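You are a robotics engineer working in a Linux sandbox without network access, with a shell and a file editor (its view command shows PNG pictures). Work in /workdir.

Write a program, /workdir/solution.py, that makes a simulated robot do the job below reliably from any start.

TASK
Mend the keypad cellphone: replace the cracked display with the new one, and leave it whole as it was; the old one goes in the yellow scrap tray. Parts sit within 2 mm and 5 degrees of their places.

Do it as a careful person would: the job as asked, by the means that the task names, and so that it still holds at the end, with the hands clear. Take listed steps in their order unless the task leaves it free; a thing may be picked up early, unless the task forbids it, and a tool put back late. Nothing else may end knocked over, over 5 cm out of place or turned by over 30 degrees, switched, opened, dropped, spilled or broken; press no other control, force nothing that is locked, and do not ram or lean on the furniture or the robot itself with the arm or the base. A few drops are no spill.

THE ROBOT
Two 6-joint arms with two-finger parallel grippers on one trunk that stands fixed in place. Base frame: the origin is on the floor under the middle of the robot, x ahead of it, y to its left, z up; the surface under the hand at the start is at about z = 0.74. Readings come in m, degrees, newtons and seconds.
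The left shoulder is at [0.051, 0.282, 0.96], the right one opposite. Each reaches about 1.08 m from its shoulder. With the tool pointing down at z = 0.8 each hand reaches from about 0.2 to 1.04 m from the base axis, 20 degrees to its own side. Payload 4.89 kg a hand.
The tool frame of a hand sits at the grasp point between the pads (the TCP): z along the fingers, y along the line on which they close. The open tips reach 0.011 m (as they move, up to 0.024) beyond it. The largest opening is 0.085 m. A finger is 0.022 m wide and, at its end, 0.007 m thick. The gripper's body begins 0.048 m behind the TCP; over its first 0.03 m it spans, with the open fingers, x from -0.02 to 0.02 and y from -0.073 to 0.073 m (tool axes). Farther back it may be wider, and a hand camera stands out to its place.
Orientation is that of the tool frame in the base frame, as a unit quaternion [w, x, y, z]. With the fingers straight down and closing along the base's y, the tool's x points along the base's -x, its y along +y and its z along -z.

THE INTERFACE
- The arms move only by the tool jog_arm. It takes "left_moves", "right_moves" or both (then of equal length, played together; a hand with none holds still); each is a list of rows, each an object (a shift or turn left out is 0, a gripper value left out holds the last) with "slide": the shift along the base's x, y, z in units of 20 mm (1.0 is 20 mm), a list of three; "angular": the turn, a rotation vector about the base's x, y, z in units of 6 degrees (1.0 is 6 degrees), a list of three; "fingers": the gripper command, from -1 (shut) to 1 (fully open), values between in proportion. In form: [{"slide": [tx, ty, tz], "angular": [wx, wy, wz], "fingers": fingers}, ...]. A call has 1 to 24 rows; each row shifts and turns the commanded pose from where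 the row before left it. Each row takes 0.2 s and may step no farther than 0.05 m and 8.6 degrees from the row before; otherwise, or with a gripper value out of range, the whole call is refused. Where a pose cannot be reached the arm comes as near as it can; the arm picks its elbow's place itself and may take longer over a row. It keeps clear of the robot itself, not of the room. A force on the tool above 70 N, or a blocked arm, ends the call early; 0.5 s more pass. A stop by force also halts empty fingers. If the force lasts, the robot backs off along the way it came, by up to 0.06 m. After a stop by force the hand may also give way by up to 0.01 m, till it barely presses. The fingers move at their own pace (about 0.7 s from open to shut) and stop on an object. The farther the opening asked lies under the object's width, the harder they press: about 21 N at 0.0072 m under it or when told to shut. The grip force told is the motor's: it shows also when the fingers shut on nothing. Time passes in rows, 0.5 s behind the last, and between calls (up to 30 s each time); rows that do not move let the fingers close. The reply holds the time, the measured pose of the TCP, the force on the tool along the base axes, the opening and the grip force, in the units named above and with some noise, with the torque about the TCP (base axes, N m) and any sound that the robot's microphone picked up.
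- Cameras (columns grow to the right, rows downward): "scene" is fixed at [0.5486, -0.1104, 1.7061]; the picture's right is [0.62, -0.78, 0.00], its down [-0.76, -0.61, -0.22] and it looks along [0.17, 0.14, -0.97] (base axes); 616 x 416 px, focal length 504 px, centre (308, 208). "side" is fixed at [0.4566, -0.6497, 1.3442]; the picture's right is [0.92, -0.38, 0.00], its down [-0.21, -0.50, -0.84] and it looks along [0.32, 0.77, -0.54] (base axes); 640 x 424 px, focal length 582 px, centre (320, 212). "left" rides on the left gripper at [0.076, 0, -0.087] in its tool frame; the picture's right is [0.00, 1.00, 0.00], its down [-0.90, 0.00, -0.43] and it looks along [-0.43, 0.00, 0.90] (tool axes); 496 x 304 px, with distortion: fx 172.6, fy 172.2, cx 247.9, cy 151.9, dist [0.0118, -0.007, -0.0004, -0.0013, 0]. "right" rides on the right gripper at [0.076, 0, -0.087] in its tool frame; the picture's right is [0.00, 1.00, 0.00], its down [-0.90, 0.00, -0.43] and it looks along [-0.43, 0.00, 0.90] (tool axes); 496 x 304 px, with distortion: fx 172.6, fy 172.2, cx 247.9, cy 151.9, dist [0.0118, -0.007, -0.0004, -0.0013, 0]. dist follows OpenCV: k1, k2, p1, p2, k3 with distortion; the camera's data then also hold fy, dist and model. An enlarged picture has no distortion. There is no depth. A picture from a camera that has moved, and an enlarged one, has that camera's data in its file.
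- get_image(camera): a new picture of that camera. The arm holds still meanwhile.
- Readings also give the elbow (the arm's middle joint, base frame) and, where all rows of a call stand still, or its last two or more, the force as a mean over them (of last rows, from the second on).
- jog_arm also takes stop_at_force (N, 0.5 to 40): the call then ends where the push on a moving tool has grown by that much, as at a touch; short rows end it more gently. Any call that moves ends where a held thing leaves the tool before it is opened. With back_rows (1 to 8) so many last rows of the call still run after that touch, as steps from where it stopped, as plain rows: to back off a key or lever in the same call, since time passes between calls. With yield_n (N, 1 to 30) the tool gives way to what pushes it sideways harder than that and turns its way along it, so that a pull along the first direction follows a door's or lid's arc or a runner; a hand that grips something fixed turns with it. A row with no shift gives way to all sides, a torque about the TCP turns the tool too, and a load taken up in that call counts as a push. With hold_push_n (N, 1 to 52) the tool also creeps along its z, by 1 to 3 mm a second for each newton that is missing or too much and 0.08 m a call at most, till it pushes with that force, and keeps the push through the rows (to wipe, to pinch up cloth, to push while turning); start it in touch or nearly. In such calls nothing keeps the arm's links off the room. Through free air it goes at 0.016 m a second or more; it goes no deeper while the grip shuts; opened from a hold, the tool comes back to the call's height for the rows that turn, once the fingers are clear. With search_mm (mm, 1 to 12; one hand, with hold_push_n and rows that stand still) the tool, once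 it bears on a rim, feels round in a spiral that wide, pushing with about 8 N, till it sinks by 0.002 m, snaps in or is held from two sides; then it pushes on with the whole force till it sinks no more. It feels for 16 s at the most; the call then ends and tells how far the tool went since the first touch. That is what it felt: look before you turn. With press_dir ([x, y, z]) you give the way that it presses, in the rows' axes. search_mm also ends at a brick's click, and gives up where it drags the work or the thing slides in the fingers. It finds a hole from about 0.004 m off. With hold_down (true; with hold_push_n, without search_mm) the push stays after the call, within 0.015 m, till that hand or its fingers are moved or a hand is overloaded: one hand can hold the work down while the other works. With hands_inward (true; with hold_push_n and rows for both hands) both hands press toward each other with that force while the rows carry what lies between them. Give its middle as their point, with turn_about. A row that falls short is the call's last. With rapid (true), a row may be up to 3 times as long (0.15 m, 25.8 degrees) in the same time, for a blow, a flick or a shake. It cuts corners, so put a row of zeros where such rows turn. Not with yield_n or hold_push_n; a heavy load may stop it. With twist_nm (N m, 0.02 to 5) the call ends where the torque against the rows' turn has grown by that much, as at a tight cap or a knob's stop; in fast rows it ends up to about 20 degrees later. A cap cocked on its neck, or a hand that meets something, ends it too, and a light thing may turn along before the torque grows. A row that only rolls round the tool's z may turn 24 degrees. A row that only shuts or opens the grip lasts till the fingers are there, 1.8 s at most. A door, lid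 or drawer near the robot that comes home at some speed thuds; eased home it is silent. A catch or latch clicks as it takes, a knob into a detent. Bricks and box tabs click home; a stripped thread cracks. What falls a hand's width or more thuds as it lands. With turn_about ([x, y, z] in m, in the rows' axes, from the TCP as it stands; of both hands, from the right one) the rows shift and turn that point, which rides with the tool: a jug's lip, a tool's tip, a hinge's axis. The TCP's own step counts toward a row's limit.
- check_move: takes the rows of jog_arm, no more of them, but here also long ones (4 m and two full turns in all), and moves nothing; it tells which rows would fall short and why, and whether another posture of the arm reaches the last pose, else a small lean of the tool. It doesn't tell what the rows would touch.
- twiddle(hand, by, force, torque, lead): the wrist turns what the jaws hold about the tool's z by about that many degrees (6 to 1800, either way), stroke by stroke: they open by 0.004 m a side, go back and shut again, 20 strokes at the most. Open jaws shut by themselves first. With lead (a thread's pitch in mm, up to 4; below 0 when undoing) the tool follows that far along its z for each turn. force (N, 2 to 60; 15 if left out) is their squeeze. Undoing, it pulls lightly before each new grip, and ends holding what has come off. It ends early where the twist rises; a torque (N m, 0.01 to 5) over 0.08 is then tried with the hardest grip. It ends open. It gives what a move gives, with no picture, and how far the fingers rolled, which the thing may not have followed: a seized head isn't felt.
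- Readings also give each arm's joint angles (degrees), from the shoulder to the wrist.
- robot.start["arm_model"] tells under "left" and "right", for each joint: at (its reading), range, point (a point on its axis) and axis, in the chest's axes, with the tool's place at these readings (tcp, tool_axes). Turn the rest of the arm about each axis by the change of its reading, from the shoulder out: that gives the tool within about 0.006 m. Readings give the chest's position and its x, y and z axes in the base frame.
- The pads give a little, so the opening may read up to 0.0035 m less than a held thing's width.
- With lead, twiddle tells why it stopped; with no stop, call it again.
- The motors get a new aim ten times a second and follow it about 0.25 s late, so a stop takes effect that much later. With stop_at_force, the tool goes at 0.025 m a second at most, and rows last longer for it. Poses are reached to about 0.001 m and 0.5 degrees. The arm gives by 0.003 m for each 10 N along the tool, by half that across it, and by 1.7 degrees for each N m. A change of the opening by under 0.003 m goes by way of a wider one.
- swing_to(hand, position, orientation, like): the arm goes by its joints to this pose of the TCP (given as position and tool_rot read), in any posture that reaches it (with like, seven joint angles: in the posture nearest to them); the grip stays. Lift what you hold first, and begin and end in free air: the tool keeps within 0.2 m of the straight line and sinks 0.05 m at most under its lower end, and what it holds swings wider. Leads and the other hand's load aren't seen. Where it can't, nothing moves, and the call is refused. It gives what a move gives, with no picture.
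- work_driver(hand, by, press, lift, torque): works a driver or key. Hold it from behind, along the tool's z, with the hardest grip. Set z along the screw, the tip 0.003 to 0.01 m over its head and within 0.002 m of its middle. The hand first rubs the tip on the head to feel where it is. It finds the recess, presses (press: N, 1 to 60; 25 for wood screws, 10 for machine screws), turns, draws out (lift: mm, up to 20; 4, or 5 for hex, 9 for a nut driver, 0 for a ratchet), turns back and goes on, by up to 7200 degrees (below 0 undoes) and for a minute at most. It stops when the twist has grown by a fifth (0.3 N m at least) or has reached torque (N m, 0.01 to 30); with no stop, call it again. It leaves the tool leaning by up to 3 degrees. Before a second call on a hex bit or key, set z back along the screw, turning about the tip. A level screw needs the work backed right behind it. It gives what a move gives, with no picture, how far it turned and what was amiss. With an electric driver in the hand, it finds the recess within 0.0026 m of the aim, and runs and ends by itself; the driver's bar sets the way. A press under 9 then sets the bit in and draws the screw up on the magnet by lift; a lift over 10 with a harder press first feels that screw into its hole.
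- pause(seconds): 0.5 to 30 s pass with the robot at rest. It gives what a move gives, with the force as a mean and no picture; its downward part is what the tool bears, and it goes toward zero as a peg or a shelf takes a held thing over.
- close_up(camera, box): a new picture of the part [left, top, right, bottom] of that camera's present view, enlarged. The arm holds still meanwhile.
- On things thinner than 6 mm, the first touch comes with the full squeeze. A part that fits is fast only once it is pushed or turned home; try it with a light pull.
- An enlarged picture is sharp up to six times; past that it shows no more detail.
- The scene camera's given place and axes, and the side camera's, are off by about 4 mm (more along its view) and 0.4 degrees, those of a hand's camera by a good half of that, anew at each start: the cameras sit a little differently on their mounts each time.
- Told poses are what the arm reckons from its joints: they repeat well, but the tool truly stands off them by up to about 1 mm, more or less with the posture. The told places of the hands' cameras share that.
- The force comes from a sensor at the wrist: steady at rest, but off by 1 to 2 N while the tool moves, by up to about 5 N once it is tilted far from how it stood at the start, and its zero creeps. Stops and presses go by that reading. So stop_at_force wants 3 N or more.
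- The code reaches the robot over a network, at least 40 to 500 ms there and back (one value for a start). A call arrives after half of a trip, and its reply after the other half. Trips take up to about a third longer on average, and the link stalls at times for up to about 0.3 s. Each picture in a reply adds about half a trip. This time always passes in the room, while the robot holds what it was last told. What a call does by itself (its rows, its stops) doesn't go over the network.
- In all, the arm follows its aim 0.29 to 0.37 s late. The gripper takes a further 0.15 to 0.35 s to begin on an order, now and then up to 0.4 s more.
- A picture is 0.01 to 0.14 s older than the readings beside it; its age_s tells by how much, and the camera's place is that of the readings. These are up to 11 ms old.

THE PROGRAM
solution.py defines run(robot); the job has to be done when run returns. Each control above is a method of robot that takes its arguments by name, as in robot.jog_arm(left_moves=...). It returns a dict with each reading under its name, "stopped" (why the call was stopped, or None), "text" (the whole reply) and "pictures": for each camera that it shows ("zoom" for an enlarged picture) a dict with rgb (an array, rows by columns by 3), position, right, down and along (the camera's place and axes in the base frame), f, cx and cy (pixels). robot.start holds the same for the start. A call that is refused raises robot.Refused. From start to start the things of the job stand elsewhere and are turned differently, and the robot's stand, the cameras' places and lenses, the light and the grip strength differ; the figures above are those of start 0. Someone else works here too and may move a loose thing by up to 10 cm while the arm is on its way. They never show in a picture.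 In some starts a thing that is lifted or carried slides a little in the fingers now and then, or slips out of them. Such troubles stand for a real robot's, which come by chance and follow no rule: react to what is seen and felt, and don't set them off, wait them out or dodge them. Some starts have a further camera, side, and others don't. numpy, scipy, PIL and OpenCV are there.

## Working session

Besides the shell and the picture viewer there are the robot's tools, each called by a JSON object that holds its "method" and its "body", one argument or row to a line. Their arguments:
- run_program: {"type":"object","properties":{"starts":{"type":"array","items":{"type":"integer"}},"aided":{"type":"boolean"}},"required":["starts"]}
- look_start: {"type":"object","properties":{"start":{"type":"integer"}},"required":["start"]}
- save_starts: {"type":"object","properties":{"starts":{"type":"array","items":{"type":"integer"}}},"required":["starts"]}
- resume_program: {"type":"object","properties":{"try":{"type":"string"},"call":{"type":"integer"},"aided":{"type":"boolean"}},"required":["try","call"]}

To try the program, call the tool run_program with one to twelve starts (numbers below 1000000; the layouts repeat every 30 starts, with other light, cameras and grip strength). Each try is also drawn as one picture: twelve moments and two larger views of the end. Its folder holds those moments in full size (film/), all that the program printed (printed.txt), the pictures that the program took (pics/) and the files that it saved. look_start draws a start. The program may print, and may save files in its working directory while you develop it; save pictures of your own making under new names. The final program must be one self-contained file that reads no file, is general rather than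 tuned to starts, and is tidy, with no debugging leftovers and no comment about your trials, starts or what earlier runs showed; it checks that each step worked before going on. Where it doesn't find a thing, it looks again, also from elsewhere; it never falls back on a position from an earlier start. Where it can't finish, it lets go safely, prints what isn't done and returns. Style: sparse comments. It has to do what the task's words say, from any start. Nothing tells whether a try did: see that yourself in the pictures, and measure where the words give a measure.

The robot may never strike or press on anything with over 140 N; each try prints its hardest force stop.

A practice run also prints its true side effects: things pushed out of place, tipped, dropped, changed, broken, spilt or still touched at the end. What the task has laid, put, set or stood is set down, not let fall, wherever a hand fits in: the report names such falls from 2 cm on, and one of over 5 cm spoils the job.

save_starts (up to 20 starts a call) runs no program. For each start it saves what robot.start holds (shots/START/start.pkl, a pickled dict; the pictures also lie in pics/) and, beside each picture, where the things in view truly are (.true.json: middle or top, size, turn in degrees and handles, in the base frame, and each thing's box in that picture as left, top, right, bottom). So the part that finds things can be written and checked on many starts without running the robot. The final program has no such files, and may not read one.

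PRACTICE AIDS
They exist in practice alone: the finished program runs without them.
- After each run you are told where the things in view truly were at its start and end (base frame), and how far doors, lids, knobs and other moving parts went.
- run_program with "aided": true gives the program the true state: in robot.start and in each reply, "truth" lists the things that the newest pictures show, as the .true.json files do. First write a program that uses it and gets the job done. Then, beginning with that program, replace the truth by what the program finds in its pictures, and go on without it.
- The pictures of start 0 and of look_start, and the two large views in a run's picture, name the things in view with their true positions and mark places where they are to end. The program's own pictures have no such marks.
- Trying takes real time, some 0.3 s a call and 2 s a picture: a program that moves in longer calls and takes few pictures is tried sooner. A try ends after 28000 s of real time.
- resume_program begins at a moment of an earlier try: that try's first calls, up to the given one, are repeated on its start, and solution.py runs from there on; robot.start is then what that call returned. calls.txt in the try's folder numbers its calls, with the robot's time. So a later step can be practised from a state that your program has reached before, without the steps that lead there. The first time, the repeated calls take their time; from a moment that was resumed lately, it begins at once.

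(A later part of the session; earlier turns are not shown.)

```bash
cd /workdir && wc -l src/*.py && cat src/a_geom.py src/b_parts.py
```

```text
   60 src/a_geom.py
   59 src/b_parts.py
  166 src/c_vision.py
  235 src/d_arm.py
  337 src/e_job.py
   14 src/x_test.py
   55 src/z_debug.py
  926 total
"""Replace the cracked display of a clamped keypad phone. Lengths are in mm, angles in degrees."""
import collections
import contextlib
import itertools

import cv2
import numpy as np
from scipy.spatial.transform import Rotation

UP = np.array([0.0, 0.0, 1.0])


def unit(v):
    return v / np.linalg.norm(v, axis=-1, keepdims=True)


def turn(rotvec):
    return Rotation.from_rotvec(rotvec, degrees=True).as_matrix()


def rotvec(rot):
    return Rotation.from_matrix(rot).as_rotvec(degrees=True)


def wrap(angle, period=360):
    return (angle + period / 2) % period - period / 2


def corners(xs, ys, zs):
    return np.array([[x, y, z] for x in xs for y in ys for z in zs], float)


class Pose:
    def __init__(self, at=(0, 0, 0), yaw=0.0, rot=None):
        self.at = np.array(at, float)
        self.rot = turn(yaw * UP) if rot is None else rot
        self.yaw = np.degrees(np.arctan2(self.rot[1, 0], self.rot[0, 0]))
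        self.tilt = np.degrees(np.arccos(np.clip(self.rot[2, 2], -1, 1)))
        self.z = self.at[2]

    def __call__(self, points):
        return np.asarray(points, float) @ self.rot.T + self.at

    def __mul__(self, other):
        return Pose(self(other.at), rot=self.rot @ other.rot)

    def inverse(self):
        return Pose(-self.at @ self.rot, rot=self.rot.T)

    def moved(self, shift, twist=(0, 0, 0)):
        return Pose(self.at + shift, rot=turn(twist) @ self.rot)

    def level(self, z):
        return Pose([*self.at[:2], z], self.yaw)

    def gap(self, other):
        return np.linalg.norm((self.at - other.at)[:2])

    def near(self, other):
        return self.gap(other) < 4 and abs(self.z - other.z) < 6 and np.linalg.norm(rotvec(self.rot @ other.rot.T)) < 7


# Heights count from the mat. A part's frame is the middle of its top face, x away from the keys.
PHONE_TOP = 36.0
RED, AMBER, LIGHT, METAL = range(4)
TOP, FOOT = 1, -1
EDGE = np.dtype([("point", float, 3), ("normal", float, 3), ("tone", int), ("wall", int), ("group", int)])


def outline(near, far, half_width, radius, tone, z=0.0, hole=False, wall=0, span=(-np.inf, np.inf), step=1.0):
    """Edge points of a rounded rectangle; the tone falls along their normals."""
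    hubs = np.array([[1, 1, 0], [-1, 1, 0], [-1, -1, 0], [1, -1, 0]]) * [(far - near) / 2 - radius, half_width - radius, 0]
    hubs += [(near + far) / 2, 0, z]
    edges = []
    for k in range(4):
        count = int(np.linalg.norm(hubs[k] - hubs[k - 1]) / step) + 1
        marks = [(hub, 90 * k) for hub in np.linspace(hubs[k - 1], hubs[k], count)]
        marks += [(hubs[k], 90 * k + a) for a in np.linspace(0, 90, int(1.6 * radius / step) + 1)[1:-1]]
        for hub, angle in marks:
            out = turn(angle * UP)[:, 0]
            edges.append((hub + radius * out, -out if hole else out, tone, wall, abs(out[0]) > 0.7))
    return np.array([e for e in edges if span[0] < e[0][0] < span[1]], EDGE)


class Part:
    def __init__(self, name, size, outlines, faint=(), proof=0.55, cracked=None, period=360, top=None,
                 seat=(0, 0, 0), grip_depth=0.0, rail=None):
        self.name, self.proof, self.cracked, self.period, self.top = name, proof, cracked, period, top
        self.length, self.width, self.height = size
        self.box = corners([-0.5, 0.5], [-0.5, 0.5], [-1, 0]) * size
        self.bold, self.edges = np.concatenate(outlines), np.concatenate([*outlines, *faint])
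        self.seat, self.grip_depth = Pose(seat), grip_depth
        holds = [(x * self.length, 0, 0, self.width) for x in (0, 0.25, -0.25)]
        if rail:
            holds[1:1] = [(rail[0], side * rail[1], 0, 6) for side in (1, -1)]
        if self.length < 70:
            holds[1:1] = [(0, 0, 90, self.length)]
            holds += [(0, side * self.width / 4, 90, self.length) for side in (1, -1)]
        self.grasps = [(Pose([x, y, -grip_depth], yaw), span) for x, y, yaw, span in holds]


STRIP = outline(-23.2, -20.3, 9, 0.5, AMBER, span=(-23, 0), step=0.6)
SCREEN = outline(-20, 22, 16, 1, LIGHT, hole=True)
FASCIA = Part("fascia", (116, 50, 9), [
    outline(-58, 58, 25, 9, RED, wall=TOP),
    outline(-50.6, -6.5, 19, 4.5, RED, hole=True, wall=TOP),
    outline(4, 47.6, 17, 2, RED, hole=True, wall=TOP)], grip_depth=6.5, rail=(-25, 22))
BODY = Part("phone", (116, 50, 20), [
    outline(-57.9, 57.9, 25, 9, RED, z=-9, wall=TOP, span=(-60, 45)),
    outline(-55.4, 55.4, 22.4, 7, RED, z=-8.3, hole=True, span=(-60, 45))], period=180, top=PHONE_TOP)
BRACKET = Part("bracket", (55, 43, 5.2), [
    outline(-27.5, 27.5, 21.5, 3, METAL),
    outline(-20.5, 20.5, 15.5, 1, METAL, hole=True)],
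    proof=0.7, period=180, seat=(26, 0, -2.8), grip_depth=4.6, rail=(0, 18.5))
NEW = Part("new display", (47, 35, 4), [SCREEN, STRIP], cracked=False, seat=(26, 0, -4), grip_depth=3.7)
OLD = Part("cracked display", (47, 35, 4), [outline(-23.5, 23.5, 17.5, 1, LIGHT), STRIP],
           faint=[SCREEN], cracked=True, seat=(26, 0, -4), grip_depth=4.0)
TRAY = Part("scrap tray", (110, 85, 22), [outline(-55, 55, 42.5, 12, AMBER, wall=TOP, step=2)],
            faint=[outline(-55, 55, 42.5, 12, AMBER, z=-21, wall=FOOT, step=2)], period=180, top=22)
```

```bash
cd /workdir && cat src/c_vision.py
```

```text
LEANS = [turn(360 * k / count * UP) @ [tilt, 0, 0]
         for tilt, count in ((0, 1), (20, 6), (35, 10), (50, 12)) for k in range(count)]


def robust_solve(rows, offsets, scale, drift, spread):
    """Least squares that discounts outliers, with a soft pull that undoes the drift from a guess."""
    step = np.zeros(len(drift))
    for _ in range(6):
        weight = 4 / (1 + ((offsets - rows @ step) / scale) ** 2)
        pull = 1 / (spread ** 2 + (drift + step) ** 2)
        step = np.linalg.solve(rows.T * weight @ rows + np.diag(pull), rows.T * weight @ offsets - pull * drift)
    return step


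def motion_rows(points, across, pivot):
    return np.hstack([across, np.radians(np.cross(points - pivot, across))])


class View:
    def __init__(self, picture, camera, blockers=()):
        self.camera, self.f = camera, picture["f"]
        self.centre = np.array([picture["cx"], picture["cy"]]) - 0.5
        self.rgb = cv2.GaussianBlur(np.float32(picture["rgb"]), (0, 0), 0.8)
        r, g, b = cv2.split(self.rgb)
        self.tones = cv2.merge([r - g, g - b, self.rgb.min(axis=2), 3 * (np.minimum(r, g) - 0.7 * b)])
        self.clear = np.ones(r.shape, np.float32)
        for blocker in blockers:
            cv2.fillConvexPoly(self.clear, cv2.convexHull(np.int32(self.project(blocker))), 0)

    def project(self, points):
        local = self.camera.inverse()(points)
        return np.float32(local[..., :2] / np.maximum(local[..., 2:], 1) * self.f + self.centre)

    def sample(self, image, points):
        return cv2.remap(image, self.project(points), None, cv2.INTER_LINEAR)

    def shows(self, points):
        return self.sample(self.clear, points) > 0.99

    def frame(self, points):
        """The pixel box round these points, or None if they are out of the picture."""
        pixels, size = self.project(points), self.clear.shape[::-1]
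        low, high = np.clip(pixels.min(axis=0), 0, size), np.clip(pixels.max(axis=0), 0, size)
        return [int(v) for v in (*low, *high)] if min(high - low) > 12 else None

    def flatten(self, points, z):
        """Where the rays through these points meet a level plane."""
        rays = points - self.camera.at
        return self.camera.at + rays * (z - self.camera.z) / rays[..., 2:]

    def search(self, part, centre, half, count=3, cell=1.5, lean=(0, 0, 0)):
        """Likely poses of a part with this lean, at the height of a centre and near it, best first."""
        points = plane_grid(centre, half, cell)
        tones, shown = self.sample(self.tones, points), cv2.erode(np.uint8(self.shows(points)), None)
        slopes = -np.stack(np.gradient(tones, axis=(0, 1)), axis=-1)
        slopes *= shown[..., None, None] / (np.linalg.norm(slopes, axis=-1, keepdims=True) + 5)
        poses = [Pose(centre, yaw).moved(0, lean) for yaw in np.arange(-part.period / 2, part.period / 2, 5)]
        edges, scores = part.bold, []
        strokes = np.stack([edges["point"], edges["point"] + np.cross(UP, edges["normal"])])
        for pose in poses:
            start, end = self.flatten(pose(strokes), pose.z) - pose.at
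            normals, cells = unit(np.cross(end - start, UP))[:, :2], np.rint(start[:, :2] / cell).astype(int)
            radius = np.abs(cells).max()
            kernel = np.zeros((2 * radius + 1, 2 * radius + 1, 4, 2), np.float32)
            np.add.at(kernel, (*(cells + radius).T, edges["tone"]), normals / len(edges))
            scores.append(sum(cv2.filter2D(slopes[:, :, tone, k], -1, kernel[:, :, tone, k], borderType=cv2.BORDER_CONSTANT)
                              for tone in set(edges["tone"]) for k in (0, 1)))
        best, which, found = np.max(scores, axis=0), np.argmax(scores, axis=0), []
        while len(found) < count and best.max() > 0.15:
            peak = np.unravel_index(best.argmax(), best.shape)
            found.append(Pose(points[peak], rot=poses[which[peak]].rot))
            found[-1].score = best[peak]  #DEBUG
            best[np.linalg.norm(points - points[peak], axis=-1) < 15] = 0
        return found

    def match(self, part, pose, reach):
        """The model's edges in view, each with its offset to the picture's edge (nan for none)."""
        points, normals = pose(part.edges["point"]), part.edges["normal"] @ pose.rot.T
        rays = points - self.camera.at
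        across = unit(np.cross(rays, np.cross(pose.rot[:, 2], normals)))
        pixel = self.pixel(pose)
        span = int(reach / pixel) + 3
        probes = points[:, None] + np.arange(-span, span + 1)[:, None] * pixel * across[:, None]
        each = np.arange(len(points))
        profile = self.sample(self.tones, probes)[each, :, part.edges["tone"]]
        shown = self.shows(probes)
        fall = (profile[:, :-2] - profile[:, 2:]) * (shown[:, :-2] & shown[:, 2:])
        peak = fall[:, 1:-1].argmax(axis=1) + 1
        before, top, after = (fall[each, peak + k] for k in (-1, 0, 1))
        offsets = pixel * (peak + 1 - span + (after - before) / np.maximum(4 * top - 2 * before - 2 * after, 1e-6))
        offsets[top < np.maximum(np.maximum(before, after), 5)] = np.nan
        on_silhouette = part.edges["wall"] * np.sum(rays * normals, axis=1) >= 0
        use = shown[:, span - 2] & shown[:, span + 2] & on_silhouette
        return points[use], across[use], offsets[use], part.edges[use]

    def pixel(self, pose):
        return max(self.camera.inverse()(pose.at)[2], 50) / self.f

    def fit(self, part, guess, slack=0.5):
        """The pose near a guess that best explains the edges; slack is the doubt in height and tilt."""
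        pose = guess
        for reach in (6, 5, 4, 3, 3, 2, 2, 1.5, 1, 1, 0.6):
            points, across, offsets, _ = self.match(part, pose, reach)
            hit = np.isfinite(offsets)
            drift = np.r_[pose.at - guess.at, rotvec(pose.rot @ guess.rot.T)]
            loose = slack if reach < 5 else 0.02
            step = robust_solve(motion_rows(points, across, pose.at)[hit], offsets[hit], reach / 4,
                                drift, np.array([10, 10, loose, loose, loose, 10]))
            pose = pose.moved(step[:3], step[3:])
        return pose

    def support(self, part, pose):
        """The share of edge points that the picture bears out, in the weakest tone or direction."""
        _, _, offsets, edges = self.match(part, pose, 1.0)
        good = np.abs(offsets) < 0.25 + 0.6 * self.pixel(pose)
        sets = [edges["group"] == k for k in (0, 1)] + [edges["tone"] == k for k in set(part.edges["tone"])]
        return min(good[s].sum() / max(s.sum(), 25) for s in sets)

    def roughness(self, pose, half):
        patch = self.sample(self.tones, pose(plane_grid(0, half, 0.5)))[..., LIGHT]
        return np.abs(cv2.GaussianBlur(patch, (0, 0), 0.7) - cv2.GaussianBlur(patch, (0, 0), 3)).mean()

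    def face_agrees(self, part, pose):
        if part.cracked is None:
            return True
        red, _, blue = self.sample(self.rgb, pose(plane_grid((-21.7, 0, 0), (0.5, 6), 0.5))).mean(axis=(0, 1))
        return blue < 0.7 * red and part.cracked == (self.roughness(pose, (15, 12)) > 3)

    def recognise(self, part, guess, slack=0.5, proof=None):
        pose = self.fit(part, guess, slack)
        return pose if self.support(part, pose) >= (proof or part.proof) and self.face_agrees(part, pose) else None

    def suspects(self, part, near, reach):
        """Distinct poses, of any lean, in which the part may lie near a place; the best first."""
        half = [reach + part.length / 2] * 2
        poses = [self.fit(part, guess, slack=20) for z in (12, 28) for lean in LEANS
                 for guess in self.search(part, near.level(z).at, half, cell=2, lean=lean)]
        poses = sorted((p for p in poses if -8 < p.z < 55), key=lambda p: -self.support(part, p))
        return [p for k, p in enumerate(poses) if all(p.gap(q) > 8 for q in poses[:k])]

    def free_spots(self, part, phone, cell=2):
        """Bare places on the mat with room for a part and the fingers, best first."""
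        points = phone.level(0)(plane_grid(0, (130, 270), cell))
        rgb, shown = self.sample(self.rgb, points) + 5, self.shows(points)
        hue = rgb / rgb.sum(axis=2, keepdims=True)
        slope = np.hypot(*np.gradient(cv2.GaussianBlur(np.log(rgb.sum(axis=2)), (0, 0), 0.6)))
        busy = ~shown | (slope > 0.055) | (np.linalg.norm(hue - np.median(hue[shown], axis=0), axis=2) > 0.035)
        _, labels, stats, _ = cv2.connectedComponentsWithStats(np.uint8(busy))
        busy &= stats[:, 2:4].max(axis=1)[labels] * cell > 14
        self.busy, self.top = busy, rgb  #DEBUG
        room = cell * cv2.distanceTransform(np.pad(np.uint8(~busy), 1), cv2.DIST_L2, 3)[1:-1, 1:-1]
        room = cv2.erode(room, np.ones((part.length // cell, (part.width + 24) // cell), np.uint8))
        cost = np.where(room > 0, 0.1 * np.linalg.norm(points - phone(part.seat.at), axis=2) - np.minimum(room, 14), np.inf)
        spots = []
        while len(spots) < 4 and np.isfinite(cost.min()):
            spot = points[np.unravel_index(cost.argmin(), cost.shape)]
            spots.append(Pose(spot + part.height * UP, phone.yaw))
            cost[np.linalg.norm(points - spot, axis=2) < 60] = np.inf
        return spots


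def plane_grid(centre, half, cell):
    xs, ys = (np.arange(-h, h + cell, cell) for h in half)
    return np.stack(np.meshgrid(xs, ys, [0.0], indexing="ij"), axis=-1)[:, :, 0] + centre
```

```bash
cd /workdir && cat src/d_arm.py
```

```text
FINGERS_DOWN = np.diag([-1.0, 1.0, -1.0])
ROUGH_MAT_Z = 745.0
OPEN = 85.0
CAMERA_ON_HAND = (-76, 0, 87)
HOVER, SURVEY = 72.0, 160.0


class Trouble(Exception):
    """A step went wrong and may be tried again."""


class Lost(Trouble):
    def __init__(self, part, place):
        super().__init__(f"the {part.name} is not in the fingers")
        self.part, self.place = part, place


class Blocked(Exception):
    """The arm ran into something, so the move must not be repeated."""


def first(sightings):
    return next(filter(None, sightings), None)


def finger_reach(width):
    return np.interp(width, [20, 35.6, 43.6, 50.4, 60.5, 70.6, 85.3], [23.8, 22.8, 21.8, 20.8, 18.5, 15.7, 10.7])


def fingertips(width):
    return corners([-11, 11], [-width / 2 - 7, width / 2 + 7], [-finger_reach(width)])


def hand_on(grasp, span):
    """The hand's pose with the fingertips at a grasp: upright if nearly so, and never leaning far."""
    normal = grasp.rot[:, 2]
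    excess = grasp.tilt if grasp.tilt < 4 else max(grasp.tilt - 32, 0)
    return grasp.moved(0, excess * unit(np.cross(normal, UP) + 1e-9)) * Pose(finger_reach(span) * UP)


def told_camera(picture):
    axes = np.column_stack([picture["right"], picture["down"], picture["along"]])
    return Pose(1000 * np.array(picture["position"]) - ROUGH_MAT_Z * UP, rot=turn(rotvec(axes)))


class Camera:
    def __init__(self, robot, name):
        self.robot, self.name = robot, name
        self.sample = robot.start["pictures"].get(name) or robot.get_image(camera=name)["pictures"][name]

    def view(self, picture):
        return View(picture, told_camera(picture))

    def overview(self):
        return self.view(self.robot.get_image(camera=self.name)["pictures"][self.name])

    def zoom(self, part, pose, margin=12):
        box = self.view(self.sample).frame(pose(part.box + np.sign(part.box) * [margin, margin, 0]))
        return self.view(self.robot.close_up(camera=self.name, box=box)["pictures"]["zoom"]) if box else self.overview()

    def see(self, part, guess, slack, proof=None):
        return self.zoom(part, guess).recognise(part, guess, slack, proof)

    def find_flat(self, part, centre, half):
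        for rough in self.overview().search(part, centre, half):
            view = self.zoom(part, rough, margin=30)
            for guess in view.search(part, rough.at, [part.length / 2 + 25] * 2, count=1, cell=0.8):
                yield view.recognise(part, guess, slack=5)

    def find_fallen(self, part, near, reach=65):
        for guess in self.zoom(part, near, reach).suspects(part, near, reach)[:3]:
            yield self.see(part, guess, slack=10)


class Arm(Camera):
    """One arm with the camera on its hand. A level pose means fingers straight down."""

    def __init__(self, robot, name):
        super().__init__(robot, name)
        self.sign = 1 if name == "left" else -1
        self.mat_z, self.calibrated = ROUGH_MAT_Z, False
        self.held = self.grip = self.span = None
        self.heard = ""
        self.read(robot.start)
        self.aim = self.pose
        told = told_camera(self.sample)
        self.lever, self.lens_turn = (told.at - self.pose.at) @ told.rot, np.zeros(3)

    def read(self, reply):
        w, x, y, z = reply[self.name + "_tool_rot"]
        self.pose = Pose(1000 * np.array(reply[self.name + "_position"]) - self.mat_z * UP,
                         rot=Rotation.from_quat([x, y, z, w]).as_matrix() @ FINGERS_DOWN)
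        self.width = 1000 * reply[self.name + "_grip_width"]
        self.reply = reply

    def camera_at(self, hand, told_rot):
        return Pose(hand.at + told_rot @ self.lever, rot=told_rot @ turn(self.lens_turn))

    def view(self, picture):
        inner = self.width / 2 - 0.3
        finger = np.vstack([corners([-11.5, 11.5], [inner, inner + 8], [-finger_reach(self.width)]),
                            corners([-11.5, 11.5], [inner, inner + 30], [40])])
        blockers = [finger, finger * [1, -1, 1], corners([-20, 20], [-73, 73], [40, 60])]
        if self.held:
            blockers.append(self.grip(self.held.box))
        told_rot = told_camera(picture).rot
        view = View(picture, self.camera_at(self.pose, told_rot), [self.pose(b) for b in blockers])
        view.hand, view.told_rot = self.pose, told_rot
        return view

    def rows(self, steps):
        return {self.name + "_moves": [{"slide": (s[:3] / 20).tolist(), "angular": (s[3:] / 6).tolist()} for s in steps]}

    def way_to(self, target):
        return np.r_[target.at - self.aim.at, rotvec(target.rot @ self.aim.rot.T)]

    def jog(self, marks, width=None, guard=None):
        """Pass through offsets from the aim, which the arm takes in tenths. False if it was stopped."""
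        marks = np.round([np.zeros(6), *marks, marks[-1]], 1)
        call = self.rows(np.diff(marks, axis=0))
        if width is not None:
            call[self.name + "_moves"][0]["fingers"] = 2 * width / OPEN - 1
        if guard:
            call["stop_at_force"] = guard
        self.read(self.robot.jog_arm(**call))
        self.heard += "".join(line for line in self.reply["text"].splitlines() if "heard" in line)
        way = marks[-1]
        if self.reply["stopped"] and way[:3].any():
            way = way * ((self.pose.at - self.aim.at) @ way[:3] / (way[:3] @ way[:3])).clip(-1, 1)
        self.aim = self.aim.moved(way[:3], way[3:])
        if self.held and (abs(self.width - self.span) > 3.5 or "left the tool" in self.reply["text"]):
            part, self.held = self.held, None
            raise Lost(part, self.pose * self.grip)
        return not self.reply["stopped"]

    def push(self, target, pace=1.0, width=None, guard=None):
        way = self.way_to(target)
        count = int(np.clip(np.ceil(max(np.linalg.norm(way[:3]) / pace, np.linalg.norm(way[3:]) / 8)), 1, 23))
        return self.jog(np.linspace(0, way, count + 1)[1:], width, guard)

    def resync(self):
        """Keep the reckoned aim within the arm's dead band of where it stands in free air."""
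        error = self.way_to(self.pose)
        band = np.array([0.6, 0.6, 0.6, 0.3, 0.3, 0.3])
        change = error - 0.8 * np.clip(error, -band, band)
        self.aim = self.aim.moved(change[:3], change[3:])
        return np.abs(error).max()

    def go(self, target, pace=25, width=None, guard=None):
        """Move through free air."""
        if abs(target.yaw - self.aim.yaw) > 170:
            self.go(self.aim.moved(0, -self.aim.yaw * UP))
        origin = self.pose
        for _ in range(2):
            arrived = self.push(target, pace, width, guard)
            if "leant on" in self.reply["text"] or not (arrived or guard):
                self.push(self.aim.moved(np.clip(origin.at - self.pose.at, -15, 15)), pace=5)
                raise Blocked("the arm was blocked")
            if not arrived:
                raise Trouble("the hand met something on its way down")
            if self.resync() < 1.5:
                return
        raise Trouble("the hand fell short of its place")

    def touch(self, target):
        """Creep toward a pose until contact; returns how far the hand stays above it."""
        self.push(target, pace=0.7, guard=3)
        return self.pose.z - target.z

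    def set_width(self, width):
        self.jog([np.zeros(6)], width)

    def settle(self, target, tolerance):
        """The arm lands anywhere in its dead band, so hop away and back until it lands well."""
        for attempt in range(14):
            error = np.r_[self.pose.at - target.at, rotvec(self.pose.rot @ target.rot.T)]
            off = np.abs(error) > np.array(tolerance) * (1 + attempt / 10)
            if not off.any():
                return
            way = self.way_to(target)
            hop = -np.sign(error) * off * np.array([1.3, 1.3, 0, 0, 0, 0.8]) * (1 + attempt % 3 / 3)
            self.jog([way + hop, way + hop, way])
            self.resync()

    def reaches(self, target):
        return "fall short" not in self.robot.check_move(**self.rows([self.way_to(target)]))["text"]

    def rise(self, z):
        if self.pose.z < z - 1:
            self.go(self.aim.moved((z - self.aim.z) * UP), pace=8)

    def stand_aside(self):
        self.rise(230)
        self.go(Pose([380, 300 * self.sign, 300]), pace=35)

    def feel_mat(self, spot):
        width = 35
        self.go(spot.level(HOVER), width=width)
        self.go(spot.level(finger_reach(width) + 9), pace=4, guard=6)
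        if self.touch(spot.level(finger_reach(width) - 7)) < 1:
            raise Trouble("the mat was not felt")
        error = self.pose.z - finger_reach(self.width)
        self.mat_z += error
        self.aim, self.pose = self.aim.moved(-error * UP), self.pose.moved(-error * UP)
        self.rise(HOVER)

    def calibrate(self, part, pose):
        """Find how the camera sits on the hand from several views of a part; returns the part's pose."""
        views = []
        for ahead, z, yaw in ((20, SURVEY, 0), (0, HOVER, 70), (0, HOVER, -70), (40, HOVER, 0), (0, HOVER, 0)):
            self.go(pose.level(0) * Pose([ahead, 0, z], yaw), width=OPEN)
            views.append(self.zoom(part, pose, margin=18))
        before, mount = (self.lever, self.lens_turn), np.zeros(6)
        spread = np.array([5, 5, 5, 0.3, 0.3, 0.3, 10, 10, 1e-3, 0.2, 0.2, 10])
        for reach in (7, 6, 5, 4, 3, 2, 1.5, 1, 1, 0.8):
            rows, offsets = [], []
            for view in views:
                points, across, offset, _ = view.match(part, pose, reach)
                lens = motion_rows(points, across, view.camera.at) @ np.kron(np.eye(2), view.camera.rot)
                rows.append(np.hstack([-lens, motion_rows(points, across, pose.at)])[np.isfinite(offset)])
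                offsets.append(offset[np.isfinite(offset)])
            drift = np.r_[mount, 0, 0, 0, rotvec(pose.rot @ pose.level(0).rot.T)]
            step = robust_solve(np.vstack(rows), np.concatenate(offsets), reach / 4, drift, spread)
            mount, pose = mount + step[:6], pose.moved(step[6:9], step[9:])
            self.lever, self.lens_turn = before[0] + mount[:3], before[1] + mount[3:]
            for view in views:
                view.camera = self.camera_at(view.hand, view.told_rot)
        log("calibrated", mount, pose, [round(view.support(part, pose), 2) for view in views], self.mat_z)  #DEBUG
        if min(view.support(part, pose) for view in views) < 0.4:
            self.lever, self.lens_turn = before
            raise Trouble("the views of the phone disagree")
        self.calibrated = True
        return pose.level(pose.z)
```

```bash
cd /workdir && cat src/e_job.py
```

```text
TRAY_FLOOR = 4.0
RELIEF = [(-78, 78, 50, 11), (-70, 70, 25, 27.5), (-53, -3.5, 22, 37)]  # clamp base, phone, keys
ATTEMPTS = 7


class Repair:
    def __init__(self, robot):
        self.arms = [Arm(robot, "left"), Arm(robot, "right")]
        self.fixed = [Camera(robot, name) for name in ("scene", "side") if name in robot.start["pictures"]]
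        self.arm = self.taken_from = None
        self.places, self.spots, self.misses = {}, {}, collections.Counter()
        self.opened = self.snapped = False

    @property
    def phone(self):
        return self.places[BODY].level(PHONE_TOP)

    def seat(self, part):
        return self.phone * part.seat

    def place(self, part):
        return self.places.get(part) or self.scan(part)

    def ground(self, points):
        x, y, _ = self.phone.inverse()(points).T
        return np.max([top * ((near < x) & (x < far) & (abs(y) < half)) for near, far, half, top in RELIEF], axis=0).T

    # Moving

    def clear(self, toward=None):
        """Rise until the hand, or the part in it, clears the work; returns that height."""
        arm, part = self.arm, self.arm.held
        if not part:
            arm.rise(HOVER + arm.pose.tilt)
            return HOVER
        pose = arm.pose * arm.grip
        swept = np.linspace(pose(part.bold["point"]), (toward or pose)(part.bold["point"]), 40)
        underside = max(self.ground(swept).max() + 5, PHONE_TOP + part.seat.z + 2.5)
        arm.rise(arm.pose.z + underside - pose(part.box)[:, 2].min())
        return underside + part.height

    def hover(self, pose):
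        """Bring the hand, or what it holds, over a pose. Parts enter and leave the phone low, at its side."""
        arm = self.arm
        if not arm.held:
            arm.go(Pose(pose.level(self.clear()).at, wrap(pose.yaw, 180)), width=OPEN)
            return
        inner, outer = sorted(self.phone.inverse()([arm.pose(arm.grip.at), pose.at]), key=lambda at: abs(at[1]))
        gate = self.phone * Pose([inner[0], 50 * np.sign(outer[1]), 0])
        for stop in [gate, pose] if abs(inner[1]) < 50 < abs(outer[1]) else [pose]:
            arm.go(stop.level(self.clear(stop)) * arm.grip.inverse(), pace=12)

    # Looking

    def survey_posts(self, centre):
        for shift in ((45, 0, 0), (10, 110, 0), (10, -110, 0), (-70, 0, 0)):
            post = Pose(centre.at + shift)
            if not self.arm.reaches(post.level(SURVEY)):
                continue
            if self.arm.held:
                self.hover(post)
            else:
                self.clear()
                self.arm.go(post.level(SURVEY), width=OPEN)
            yield self.arm

    def sightings(self, part):
        last = self.places.get(part)
        for camera in itertools.chain(self.survey_posts(last or self.phone), self.fixed):
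            if last and camera is self.arm and not part.top:
                yield from camera.find_fallen(part, last)
            for z in [part.top] if part.top else [part.height + 5, PHONE_TOP - 2]:
                yield from camera.find_flat(part, self.phone.level(z).at, (190, 360))

    def scan(self, part):
        pose = first(self.sightings(part))
        if not pose:
            raise Trouble(f"the {part.name} is not to be seen")
        return self.note(part, pose)

    def note(self, part, pose):
        if part.period == 180 and abs(wrap(pose.yaw - self.places.get(part, self.phone).yaw)) > 90:
            pose = pose * Pose(yaw=180)
        self.places[part] = pose
        return pose

    def locate(self, part, slack=0.5):
        """Look closely where a part should be, and search the bench if it is not there."""
        guess = self.place(part)
        for _ in range(4):
            guess = guess.level(part.top) if part.top else guess
            post = guess.moved([42 if part.top else 0, 0, 0])
            self.engage(post)
            self.hover(post)
            pose = self.arm.see(part, guess, slack + guess.tilt)
            if pose and pose.near(guess):
                return self.note(part, pose)
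            guess = self.note(part, pose) if pose else self.scan(part)
        raise Trouble(f"the {part.name} can't be made out")

    def free_spot(self, part):
        spots = (s for arm in self.survey_posts(self.phone) for s in arm.overview().free_spots(part, self.phone))
        self.spots[part] = first(filter(self.in_reach, spots)) or self.spots.get(part)
        if not self.spots[part]:
            raise Trouble(f"there is no room for the {part.name}")
        return self.spots[part]

    def check_grip(self):
        """See how the held part lies in the fingers."""
        arm, part = self.arm, self.arm.held
        arm.held = None
        view = arm.zoom(part, arm.pose * arm.grip)
        arm.held = part
        pose = first(view.recognise(part, arm.pose * arm.grip.moved([slid, 0, 0], [0, pitch, 0]), 1 + abs(pitch), proof=0.55)
                     for slid in (0, 8, -8) for pitch in (0, 12, -12))
        if not pose:
            raise Trouble(f"the {part.name} can't be made out in the fingers")
        arm.grip = arm.pose.inverse() * pose

    # Handling

    def in_reach(self, pose):
        return self.arm.reaches(Pose(pose.level(HOVER).at + [8, -8 * self.arm.sign, 0]))

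    def engage(self, *poses):
        """Change arms if the one at work can't reach these poses."""
        if all(map(self.in_reach, poses)):
            return
        if self.arm.held or not self.arm.calibrated:
            raise Trouble("the place is out of reach")
        self.arm.stand_aside()
        self.arm = self.arms[self.arm is self.arms[0]]
        self.prepare_arm()

    def prepare_arm(self):
        model = BODY if self.opened else FASCIA
        self.arm.go(self.phone.level(SURVEY), pace=35, width=OPEN)
        self.places[BODY] = self.locate(model, slack=5)
        if not self.arm.calibrated:
            self.arm.feel_mat(self.free_spot(BRACKET))
            self.places[BODY] = self.places[model] = self.arm.calibrate(model, self.phone)

    def choose_grasp(self, part, pose):
        """The plainest grasp that keeps fingers and camera clear; the next best after each miss."""
        floor, ranked = pose(part.box)[:, 2].min(), []
        for rank, (grasp, span) in enumerate(part.grasps):
            costs = {}
            for way in [grasp, grasp * Pose(yaw=180)] if grasp.yaw else [grasp]:
                hand = hand_on(pose * way, span)
                tips = hand(np.vstack([fingertips(span + 6), fingertips(span + 16) + 15 * UP]))
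                dig = np.max(np.maximum(self.ground(tips), floor) - tips[:, 2] - 0.6, initial=0)
                if abs(hand.yaw) < 130:
                    costs[way] = rank + 5 * dig + max(105 - hand(CAMERA_ON_HAND)[2], 0) ** 2 / 800 + (hand.yaw / 110) ** 4
            if costs:
                ranked.append((min(costs.values()), rank, min(costs, key=costs.get), span))
        if not ranked:
            raise Trouble(f"the {part.name} is turned too far for the wrist")
        return sorted(ranked)[self.misses[part] % len(ranked)][2:]

    def pick(self, part, destination):
        self.engage(self.place(part), destination)
        pose = self.locate(part)
        arm, (grasp, span) = self.arm, self.choose_grasp(part, pose)
        above = Pose((part.grip_depth + 2.5) * UP)
        self.misses[part] += 1
        arm.go(hand_on(pose * grasp, span) * Pose((HOVER - 22 - pose.z + pose.tilt) * UP), pace=8, width=span + 6)
        arm.go(hand_on(pose * grasp, span) * above, pace=4, guard=6)
        seen = arm.see(part, pose, 0.5 + pose.tilt, proof=0.55)
        if not (seen and seen.near(pose)):
            self.misses[part] -= 1
            raise Trouble(f"the {part.name} is no longer where it was")
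        hand = hand_on(seen * grasp, span)
        arm.settle(hand * above, (0.7 - 0.4 * abs(hand.rot[1, 0]), 0.7 - 0.4 * abs(hand.rot[0, 0]), 1, 1, 1, 0.3))
        if arm.touch(hand) > 1.2 and arm.touch(hand) > 1.2:
            raise Trouble(f"the fingers don't get down beside the {part.name}")
        arm.set_width(max(span - 10, 0))
        arm.held, arm.span, arm.grip = part, span, arm.pose.inverse() * seen
        self.taken_from, self.opened, self.snapped = seen, True, False
        if not arm.push(arm.aim.moved(7 * UP), guard=30):
            self.release()
            raise Trouble(f"the {part.name} is stuck")
        self.clear()
        self.misses[part] = 0
        self.check_grip()

    def lower(self, place, clearance, tolerance=None):
        """Lower the held part until something touches; returns the gap left to the floor of its place."""
        arm = self.arm
        hand = place * arm.grip.inverse()
        overhang = max(place(arm.held.box)[:, 2].min() - hand(fingertips(arm.width))[:, 2].min(), 0)
        above = hand.moved((clearance + overhang) * UP)
        arm.go(above, pace=3, guard=5)
        if tolerance:
            arm.settle(above, tolerance)
        return arm.touch(hand.moved(-5 * UP)) - 5 - overhang

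    def release(self):
        arm, part = self.arm, self.arm.held
        self.places[part], arm.held = arm.pose * arm.grip, None
        arm.set_width(arm.span + 6)
        arm.push(arm.aim * Pose(8 * UP), pace=2)
        self.clear()

    def lay(self, place):
        self.hover(place)
        self.check_grip()
        if self.lower(place, 5) < -4:
            self.arm.touch(self.arm.aim.moved(-12 * UP))
        self.release()

    def let_go(self):
        """Put a held part back where it was taken, and get the hand clear."""
        with contextlib.suppress(Trouble):
            if self.arm.held:
                self.hover(self.taken_from)
                self.lower(self.taken_from, 8)
        with contextlib.suppress(Trouble):
            if self.arm.held:
                self.release()
            self.clear()

    # Steps, each with its check

    def find_phone(self, part):
        pose = first(first(camera.find_flat(part, (650, 0, PHONE_TOP), (400, 500))) for camera in self.fixed + self.arms)
        if not pose:
            for arm in self.arms:
                arm.stand_aside()
            raise Trouble("the phone is not to be seen")
        self.places[BODY] = self.places[part] = pose.level(PHONE_TOP)
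        self.arm, idle = self.arms if pose.at[1] > 50 else self.arms[::-1]
        idle.stand_aside()
        self.prepare_arm()

    def is_found(self, part):
        return part in self.places and self.arm.calibrated

    def expect_inside(self, part):
        if part not in self.places:
            self.locate(BODY)
            self.places[part] = self.seat(part)

    def set_aside(self, part):
        self.expect_inside(part)
        self.engage(self.places[part])
        spot = self.free_spot(part)
        self.pick(part, spot)
        self.lay(spot)

    def is_aside(self, part):
        pose = self.locate(part, slack=3)
        return pose.z < part.height + 2.5 and pose.tilt < 4

    def scrap(self, part):
        self.expect_inside(part)
        self.pick(part, self.place(TRAY))
        self.lay(self.locate(TRAY, slack=2).level(TRAY_FLOOR + part.height))

    def is_scrapped(self, part):
        pose = self.locate(part, slack=3)
        if pose.gap(self.place(TRAY)) > 150:
            return False
        box = (self.locate(TRAY, slack=2).level(0).inverse() * pose)(part.box)
        return bool(np.all(np.abs(box) < [TRAY.length / 2, TRAY.width / 2, TRAY.height - 5]))

    def put_on(self, part):
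        if self.choose_grasp(part, self.place(part))[0] is not part.grasps[0][0]:
            self.set_aside(part)
        self.pick(part, self.phone * Pose([42, 0, 0]))
        arm = self.arm
        for shift in (0, 0, 0.5, -0.5):
            self.locate(BODY)
            self.hover(self.seat(part))
            self.check_grip()
            arm.heard = ""
            gap = self.lower(self.seat(part) * Pose([shift, 0, 0]), 4.5, (0.2, 0.2, 1, 1, 1, 20 / part.length))
            log("height", part.name, gap)  #DEBUG
            if gap < 1.0:
                break
        if part is FASCIA:
            arm.push(arm.aim.moved(-4 * UP))
            arm.push(arm.aim.moved(3.5 * UP))
            self.snapped = "snap" in arm.heard
        self.release()
        self.places[part] = self.seat(part)

    def is_seated(self, part):
        pose = self.locate(part, slack=3)
        error = self.seat(part).inverse() * pose
        log("seat error", part.name, error)  #DEBUG
        return np.linalg.norm(error.at[:2]) < 1.3 and error.z < 1.0 and max(abs(error.yaw), error.tilt) < 1.8

    def is_snapped(self, part):
        return self.is_seated(part) and self.snapped

    @contextlib.contextmanager
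    def coping(self):
        try:
            yield
        except Trouble as trouble:
            print(f"Trouble: {trouble}.")
            if isinstance(trouble, Lost):
                self.places[trouble.part] = trouble.place.level(20)
            if self.arm:
                self.let_go()

    def persist(self, action, check, part):
        for _ in range(ATTEMPTS):
            with self.coping():
                action(part)
            with self.coping():
                if check(part):
                    return True
        return False


def run(robot):
    job = Repair(robot)
    steps = [("find the phone", job.find_phone, job.is_found, FASCIA),
             ("take the fascia off", job.set_aside, job.is_aside, FASCIA),
             ("take the bracket off", job.set_aside, job.is_aside, BRACKET),
             ("put the cracked display in the tray", job.scrap, job.is_scrapped, OLD),
             ("fit the new display", job.put_on, job.is_seated, NEW),
             ("refit the bracket", job.put_on, job.is_seated, BRACKET),
             ("refit the fascia", job.put_on, job.is_snapped, FASCIA)]
    try:
        while steps and job.persist(*steps[0][1:]):
            steps.pop(0)
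    except (Blocked, robot.Refused) as reason:
        print(f"Stopped: {reason}.")
    with contextlib.suppress(Trouble, Blocked, robot.Refused):
        if job.arm:
            job.let_go()
            job.arm.rise(230)
    print("Not done: " + "; ".join(step[0] for step in steps) + "." if steps else "The phone is mended.")
```

```bash
cd /workdir && cat build.py && cat src/z_debug.py && cat tools/ed.py && cat tools/drops.py tools/drops2.py && cat tools/vb.py && cat tools/views.py && cat tools/drp.py && ls runs | tail -40
```

```text
import sys
s=''.join(open(f'src/{n}.py').read() for n in ('a_geom','b_parts','c_vision','d_arm','e_job'))
if 'final' in sys.argv: s=''.join(l for l in s.splitlines(True) if '#DEBUG' not in l)
else: s+=open('src/z_debug.py').read()+''.join(open(f).read() for f in sys.argv[1:])
open('solution.py','w').write(s);compile(s,'solution.py','exec');print(len(s.splitlines()),'lines')


import builtins, pickle, functools, os
np.set_printoptions(precision=2, suppress=True, linewidth=220)
LOG = open("log.txt", "w")
STATE = dict(depth=0, call=0, views=[], truth={})
Pose.__repr__ = lambda s: "<%s r%s>" % (s.at, rotvec(s.rot))
Part.__repr__ = lambda s: s.name
def log(*a): builtins.print("%4d" % STATE["call"], " " * STATE["depth"], *a, file=LOG, flush=True)
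def print(*a): builtins.print("[%d]" % STATE["call"], *a); log("PRINT", *a)
def traced(cls, *names):
    for name in names:
        def make(f, name):
            def g(self, *a, **k):
                log(name, *a); STATE["depth"] += 1
                try: r = f(self, *a, **k)
                finally: STATE["depth"] -= 1
                if r is not None: log(name, "->", r)
                if name in ("check_grip", "pick"): log("grip", self.arm.grip)
                return r
            return g
        if hasattr(cls, name): setattr(cls, name, make(getattr(cls, name), name))
traced(Repair, "scan", "locate", "free_spots", "check_grip", "prepare_arm", "pick", "lower", "release", "lay", "recover", "find_phone", "take_off", "scrap", "put_on", "is_aside", "set_aside", "free_spot", "choose_grasp", "is_scrapped", "is_seated", "review", "seek", "let_go")
traced(Arm, "settle", "feel_mat")
_init, _rec = View.__init__, View.recognise
def init(self, picture, camera, blockers=()):
    _init(self, picture, camera, blockers); self.raw = picture["rgb"]; self.args = (picture, blockers)
def rec(self, part, guess, slack=0.5, proof=None):
    r = _rec(self, part, guess, slack, proof); p = r or self.fit(part, guess, slack)
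    STATE["views"].append(dict(call=STATE["call"], part=part.name, pic=self.args[0], blockers=self.args[1], cam=(self.camera.at, self.camera.rot), guess=(guess.at, guess.rot), pose=(p.at, p.rot), slack=slack, ok=bool(r)))
    log("view", len(STATE["views"]) - 1, part.name, "OK" if r else "NO", "support %.2f" % self.support(part, p), p)
    return r
View.__init__, View.recognise = init, rec
class Spy:
    def __init__(s, robot): s.r, s.start, s.Refused = robot, robot.start, robot.Refused; s.truth(robot.start)
    def truth(s, r):
        for t in r.get("truth", []):
            if "centre" not in t or "cloth" in t["name"] or "leaflet" in t["name"]: continue
            now = (t["centre"], t["yaw"] + 90, t["tilt"])
            if STATE["truth"].get(t["name"]) != now: log("TRUE", t["name"], *now)
            STATE["truth"][t["name"]] = now
    def __getattr__(s, name):
        def f(**k):
            r = getattr(s.r, name)(**k); STATE["call"] += 1
            if name == "jog_arm":
                h = "left" if "left_moves" in k else "right"; w, x, y, z = r[h + "_tool_rot"]
                extra = [l[:150] for l in r["text"].split("\n") if not l.startswith(("left_", "right_", "chest", "clock", "left joints", "right joints"))]
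                log("   .", h[0], r["clock"], np.array(r[h + "_position"]) * 1000, rotvec(Rotation.from_quat([x, y, z, w]).as_matrix() @ FINGERS_DOWN), "f", r[h + "_force"], "w", r[h + "_grip_width"], r[h + "_finger_force"], *extra)
            s.truth(r)
            return r
        return f
_run = run
def run(robot):
    try: _run(Spy(robot))
    finally: pickle.dump(STATE["views"], open("views.pkl", "wb"))
def sub(fn, a, b):
    s=open(fn).read(); assert s.count(a)==1, (fn,a,s.count(a)); open(fn,'w').write(s.replace(a,b))
def swap(fn, a, b, new):
    s=open(fn).read(); i=s.index(a); j=s.index(b,i+1); open(fn,'w').write(s[:i]+new+s[j:])
G='src/a_geom.py';P='src/b_parts.py'; V='src/c_vision.py'; A='src/d_arm.py'; J='src/e_job.py'; D='src/z_debug.py'

# practice harness: lets go of the held part near an edge once or twice per step, to exercise the recovery
ATTEMPTS = 9
RNG = None
BUDGET = collections.Counter()
_persist, _pick = Repair.persist, Repair.pick
def persist(self, action, check, part):
    global RNG
    RNG = RNG or np.random.default_rng(int(abs(self.arms[0].pose.at).sum() * 10) + SEED)
    BUDGET[part] = DROPS.get((action.__name__ if action.__name__ != "g" else "", part), 1)
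    STATE["scans"] = 0
    return _persist(self, action, check, part)
def pick(self, part, destination):
    _pick(self, part, destination)
    if BUDGET[part] <= 0: return
    BUDGET[part] -= 1
    a, b = self.taken_from.at, destination.at
    side = np.sign((a + b)[1] / 2 - self.phone.at[1]) or 1
    ys = [RNG.uniform(5, 45), RNG.uniform(20, 45), RNG.uniform(45, 70)]
    if part is OLD: ys += [RNG.uniform(145, 180)] * 2
    y = self.phone.at[1] + side * RNG.choice(ys)
    f = np.clip((y - a[1]) / (b[1] - a[1] + 1e-6), 0, 1)
    if RNG.random() < 0.15: f = RNG.random(); y = a[1] + f * (b[1] - a[1])
    self.hover(Pose([a[0] + f * (b[0] - a[0]), y, 0], RNG.uniform(-20, 20)))
    log("DROP", part.name, self.phone.inverse() * self.arm.pose * self.arm.grip)
    self.arm.jog([np.zeros(6)], self.arm.span + 20)
_scan = Repair.scan
def scan(self, part):
    try: return _scan(self, part)
    except Trouble:
        STATE["scans"] += 1
        if STATE["scans"] > 1: raise Blocked("not found twice")
        raise
Repair.persist, Repair.pick, Repair.scan = persist, pick, scan
DROPS, SEED = {}, 0

ATTEMPTS = 14
def pick(self, part, destination):
    _pick(self, part, destination)
    if BUDGET[part] <= 0: return
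    BUDGET[part] -= 1
    side = 1 if part is NEW else -1
    self.hover(self.phone * Pose([RNG.choice([26, 42]), side * RNG.uniform(19, 36), 0], RNG.uniform(-8, 8)))
    log("DROP", part.name, self.phone.inverse() * self.arm.pose * self.arm.grip)
    self.arm.jog([np.zeros(6)], self.arm.span + 20)
def persist(self, action, check, part):
    global RNG
    RNG = RNG or np.random.default_rng(int(abs(self.arms[0].pose.at).sum() * 10) + SEED)
    STATE["step"] = STATE.get("step", -1) + 1
    BUDGET[part] = PLAN[STATE["step"]]
    STATE["scans"] = 0
    return _persist(self, action, check, part)
Repair.persist, Repair.pick = persist, pick
PLAN = [0, 0, 0, 2, 3, 2, 0]
from views import *
import glob,re
OUT=lambda **k: outline(-27.5,27.5,21.5,3,METAL,**k)
IN=lambda **k: outline(-20.5,20.5,15.5,1,METAL,hole=True,**k)
M={'old':BRACKET,
 'foot':Part('b',(55,43,5.2),[OUT(wall=TOP),IN()],faint=[OUT(wall=FOOT,z=-5.2)]),
 'foot+in':Part('b',(55,43,5.2),[OUT(wall=TOP),IN(wall=TOP)],faint=[OUT(wall=FOOT,z=-5.2),IN(wall=FOOT,z=-1.2)]),
 'top':Part('b',(55,43,5.2),[OUT(wall=TOP),IN()]),
 'top+in':Part('b',(55,43,5.2),[OUT(wall=TOP),IN(wall=TOP)]),
}
R={k:[] for k in M};tags=[]
for f in sorted(glob.glob('runs/0[12]*/views.pkl')):
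    run=f.split('/')[1];V=load(run);tr=None;T={};seen=set()
    for l in open(f'runs/{run}/log.txt'):
        m=re.search(r'TRUE display bracket \[(.*)\] (\S+) (\S+)',l)
        if m: tr=(np.array(eval(m[1]))*1000-[0,0,746-2.6],float(m[2]),float(m[3]))
        m=re.search(r'view (\d+) bracket',l)
        if m: T[int(m[1])]=tr
    for k,tr in T.items():
        d=V[k];v,part,g,p=remake(d)
        if np.linalg.norm(g.at-tr[0])>4 or d['call'] in seen: continue
        seen.add(d['call']);tags.append(f'{run}:{k}')
        for n,m in M.items():
            p=v.fit(m,g,d['slack']);R[n].append([v.support(m,p),*(p.at-tr[0]),p.tilt-tr[2]])
print(len(tags))
for n,r in R.items():
    r=np.array(r);print(n,'sup',np.percentile(r[:,0],[0,2,5,10,50]),'mean',r[:,1:].mean(0),'sd',r[:,1:].std(0),'max',abs(r[:,1:]).max(0),[tags[i] for i in np.argsort(r[:,0])[:4]])
from vt import *
P={p.name:p for p in (FASCIA,BODY,BRACKET,NEW,OLD,TRAY)}
def load(run): return pickle.load(open(f'runs/{run}/views.pkl','rb'))
def remake(d):
    v=View(d['pic'],Pose(d['cam'][0],rot=d['cam'][1]),d['blockers']);v.raw=d['pic']['rgb'];return v,P[d['part']],Pose(d['guess'][0],rot=d['guess'][1]),Pose(d['pose'][0],rot=d['pose'][1])
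if __name__=='__main__':
    ims=[]
    for a in sys.argv[3:]:
        run,sel=a.split(':');V=load(run)
        for k in ([k for k,d in enumerate(V) if not d['ok']] if sel=='bad' else range(len(V)) if sel=='' else map(int,sel.split(','))):
            v,part,g,p=remake(V[k]);ims.append(draw(v,part,p,f"{run} #{k} call {V[k]['call']} {part.name} {V[k]['ok']} {v.support(part,p):.2f}"))
    mont(ims,int(sys.argv[1]),'pics/m1.png',float(sys.argv[2]))
import sys,re
for run in sys.argv[1:]:
    L=open(f'runs/{run}/log.txt').read().split('\n');print('==',run)
    for i,l in enumerate(L):
        if 'DROP' in l:
            print(re.sub(' +',' ',l)[:70],'=>',' | '.join(re.sub(' +',' ',x)[5:] for x in L[i+1:i+6] if 'TRUE' in x))
        elif 'PRINT' in l and 'not in the fingers' not in l: print('    ',re.sub(' +',' ',l)[:110])
        elif 'choose_grasp ->' in l and not re.search(r'<\[ 0\. +0\. .*r\[0\. 0\. 0\.\]',l): print('    ',re.sub(' +',' ',l)[:110])
006_start0
007_start0
008_start0
009_start1
009_start13
009_start19
009_start22
009_start3
009_start4
009_start6
009_start9
010_start1
011_start1
012_start1
013_start1
014_start21
014_start26
015_start21
015_start26
016_start1
017_start1
017_start13
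018_start1
018_start13
019_start30
019_start32
019_start35
019_start37
019_start38
019_start40
019_start41
019_start42
020_start11
020_start2
020_start5
020_start8
021_start11
021_start2
021_start5
021_start8
```

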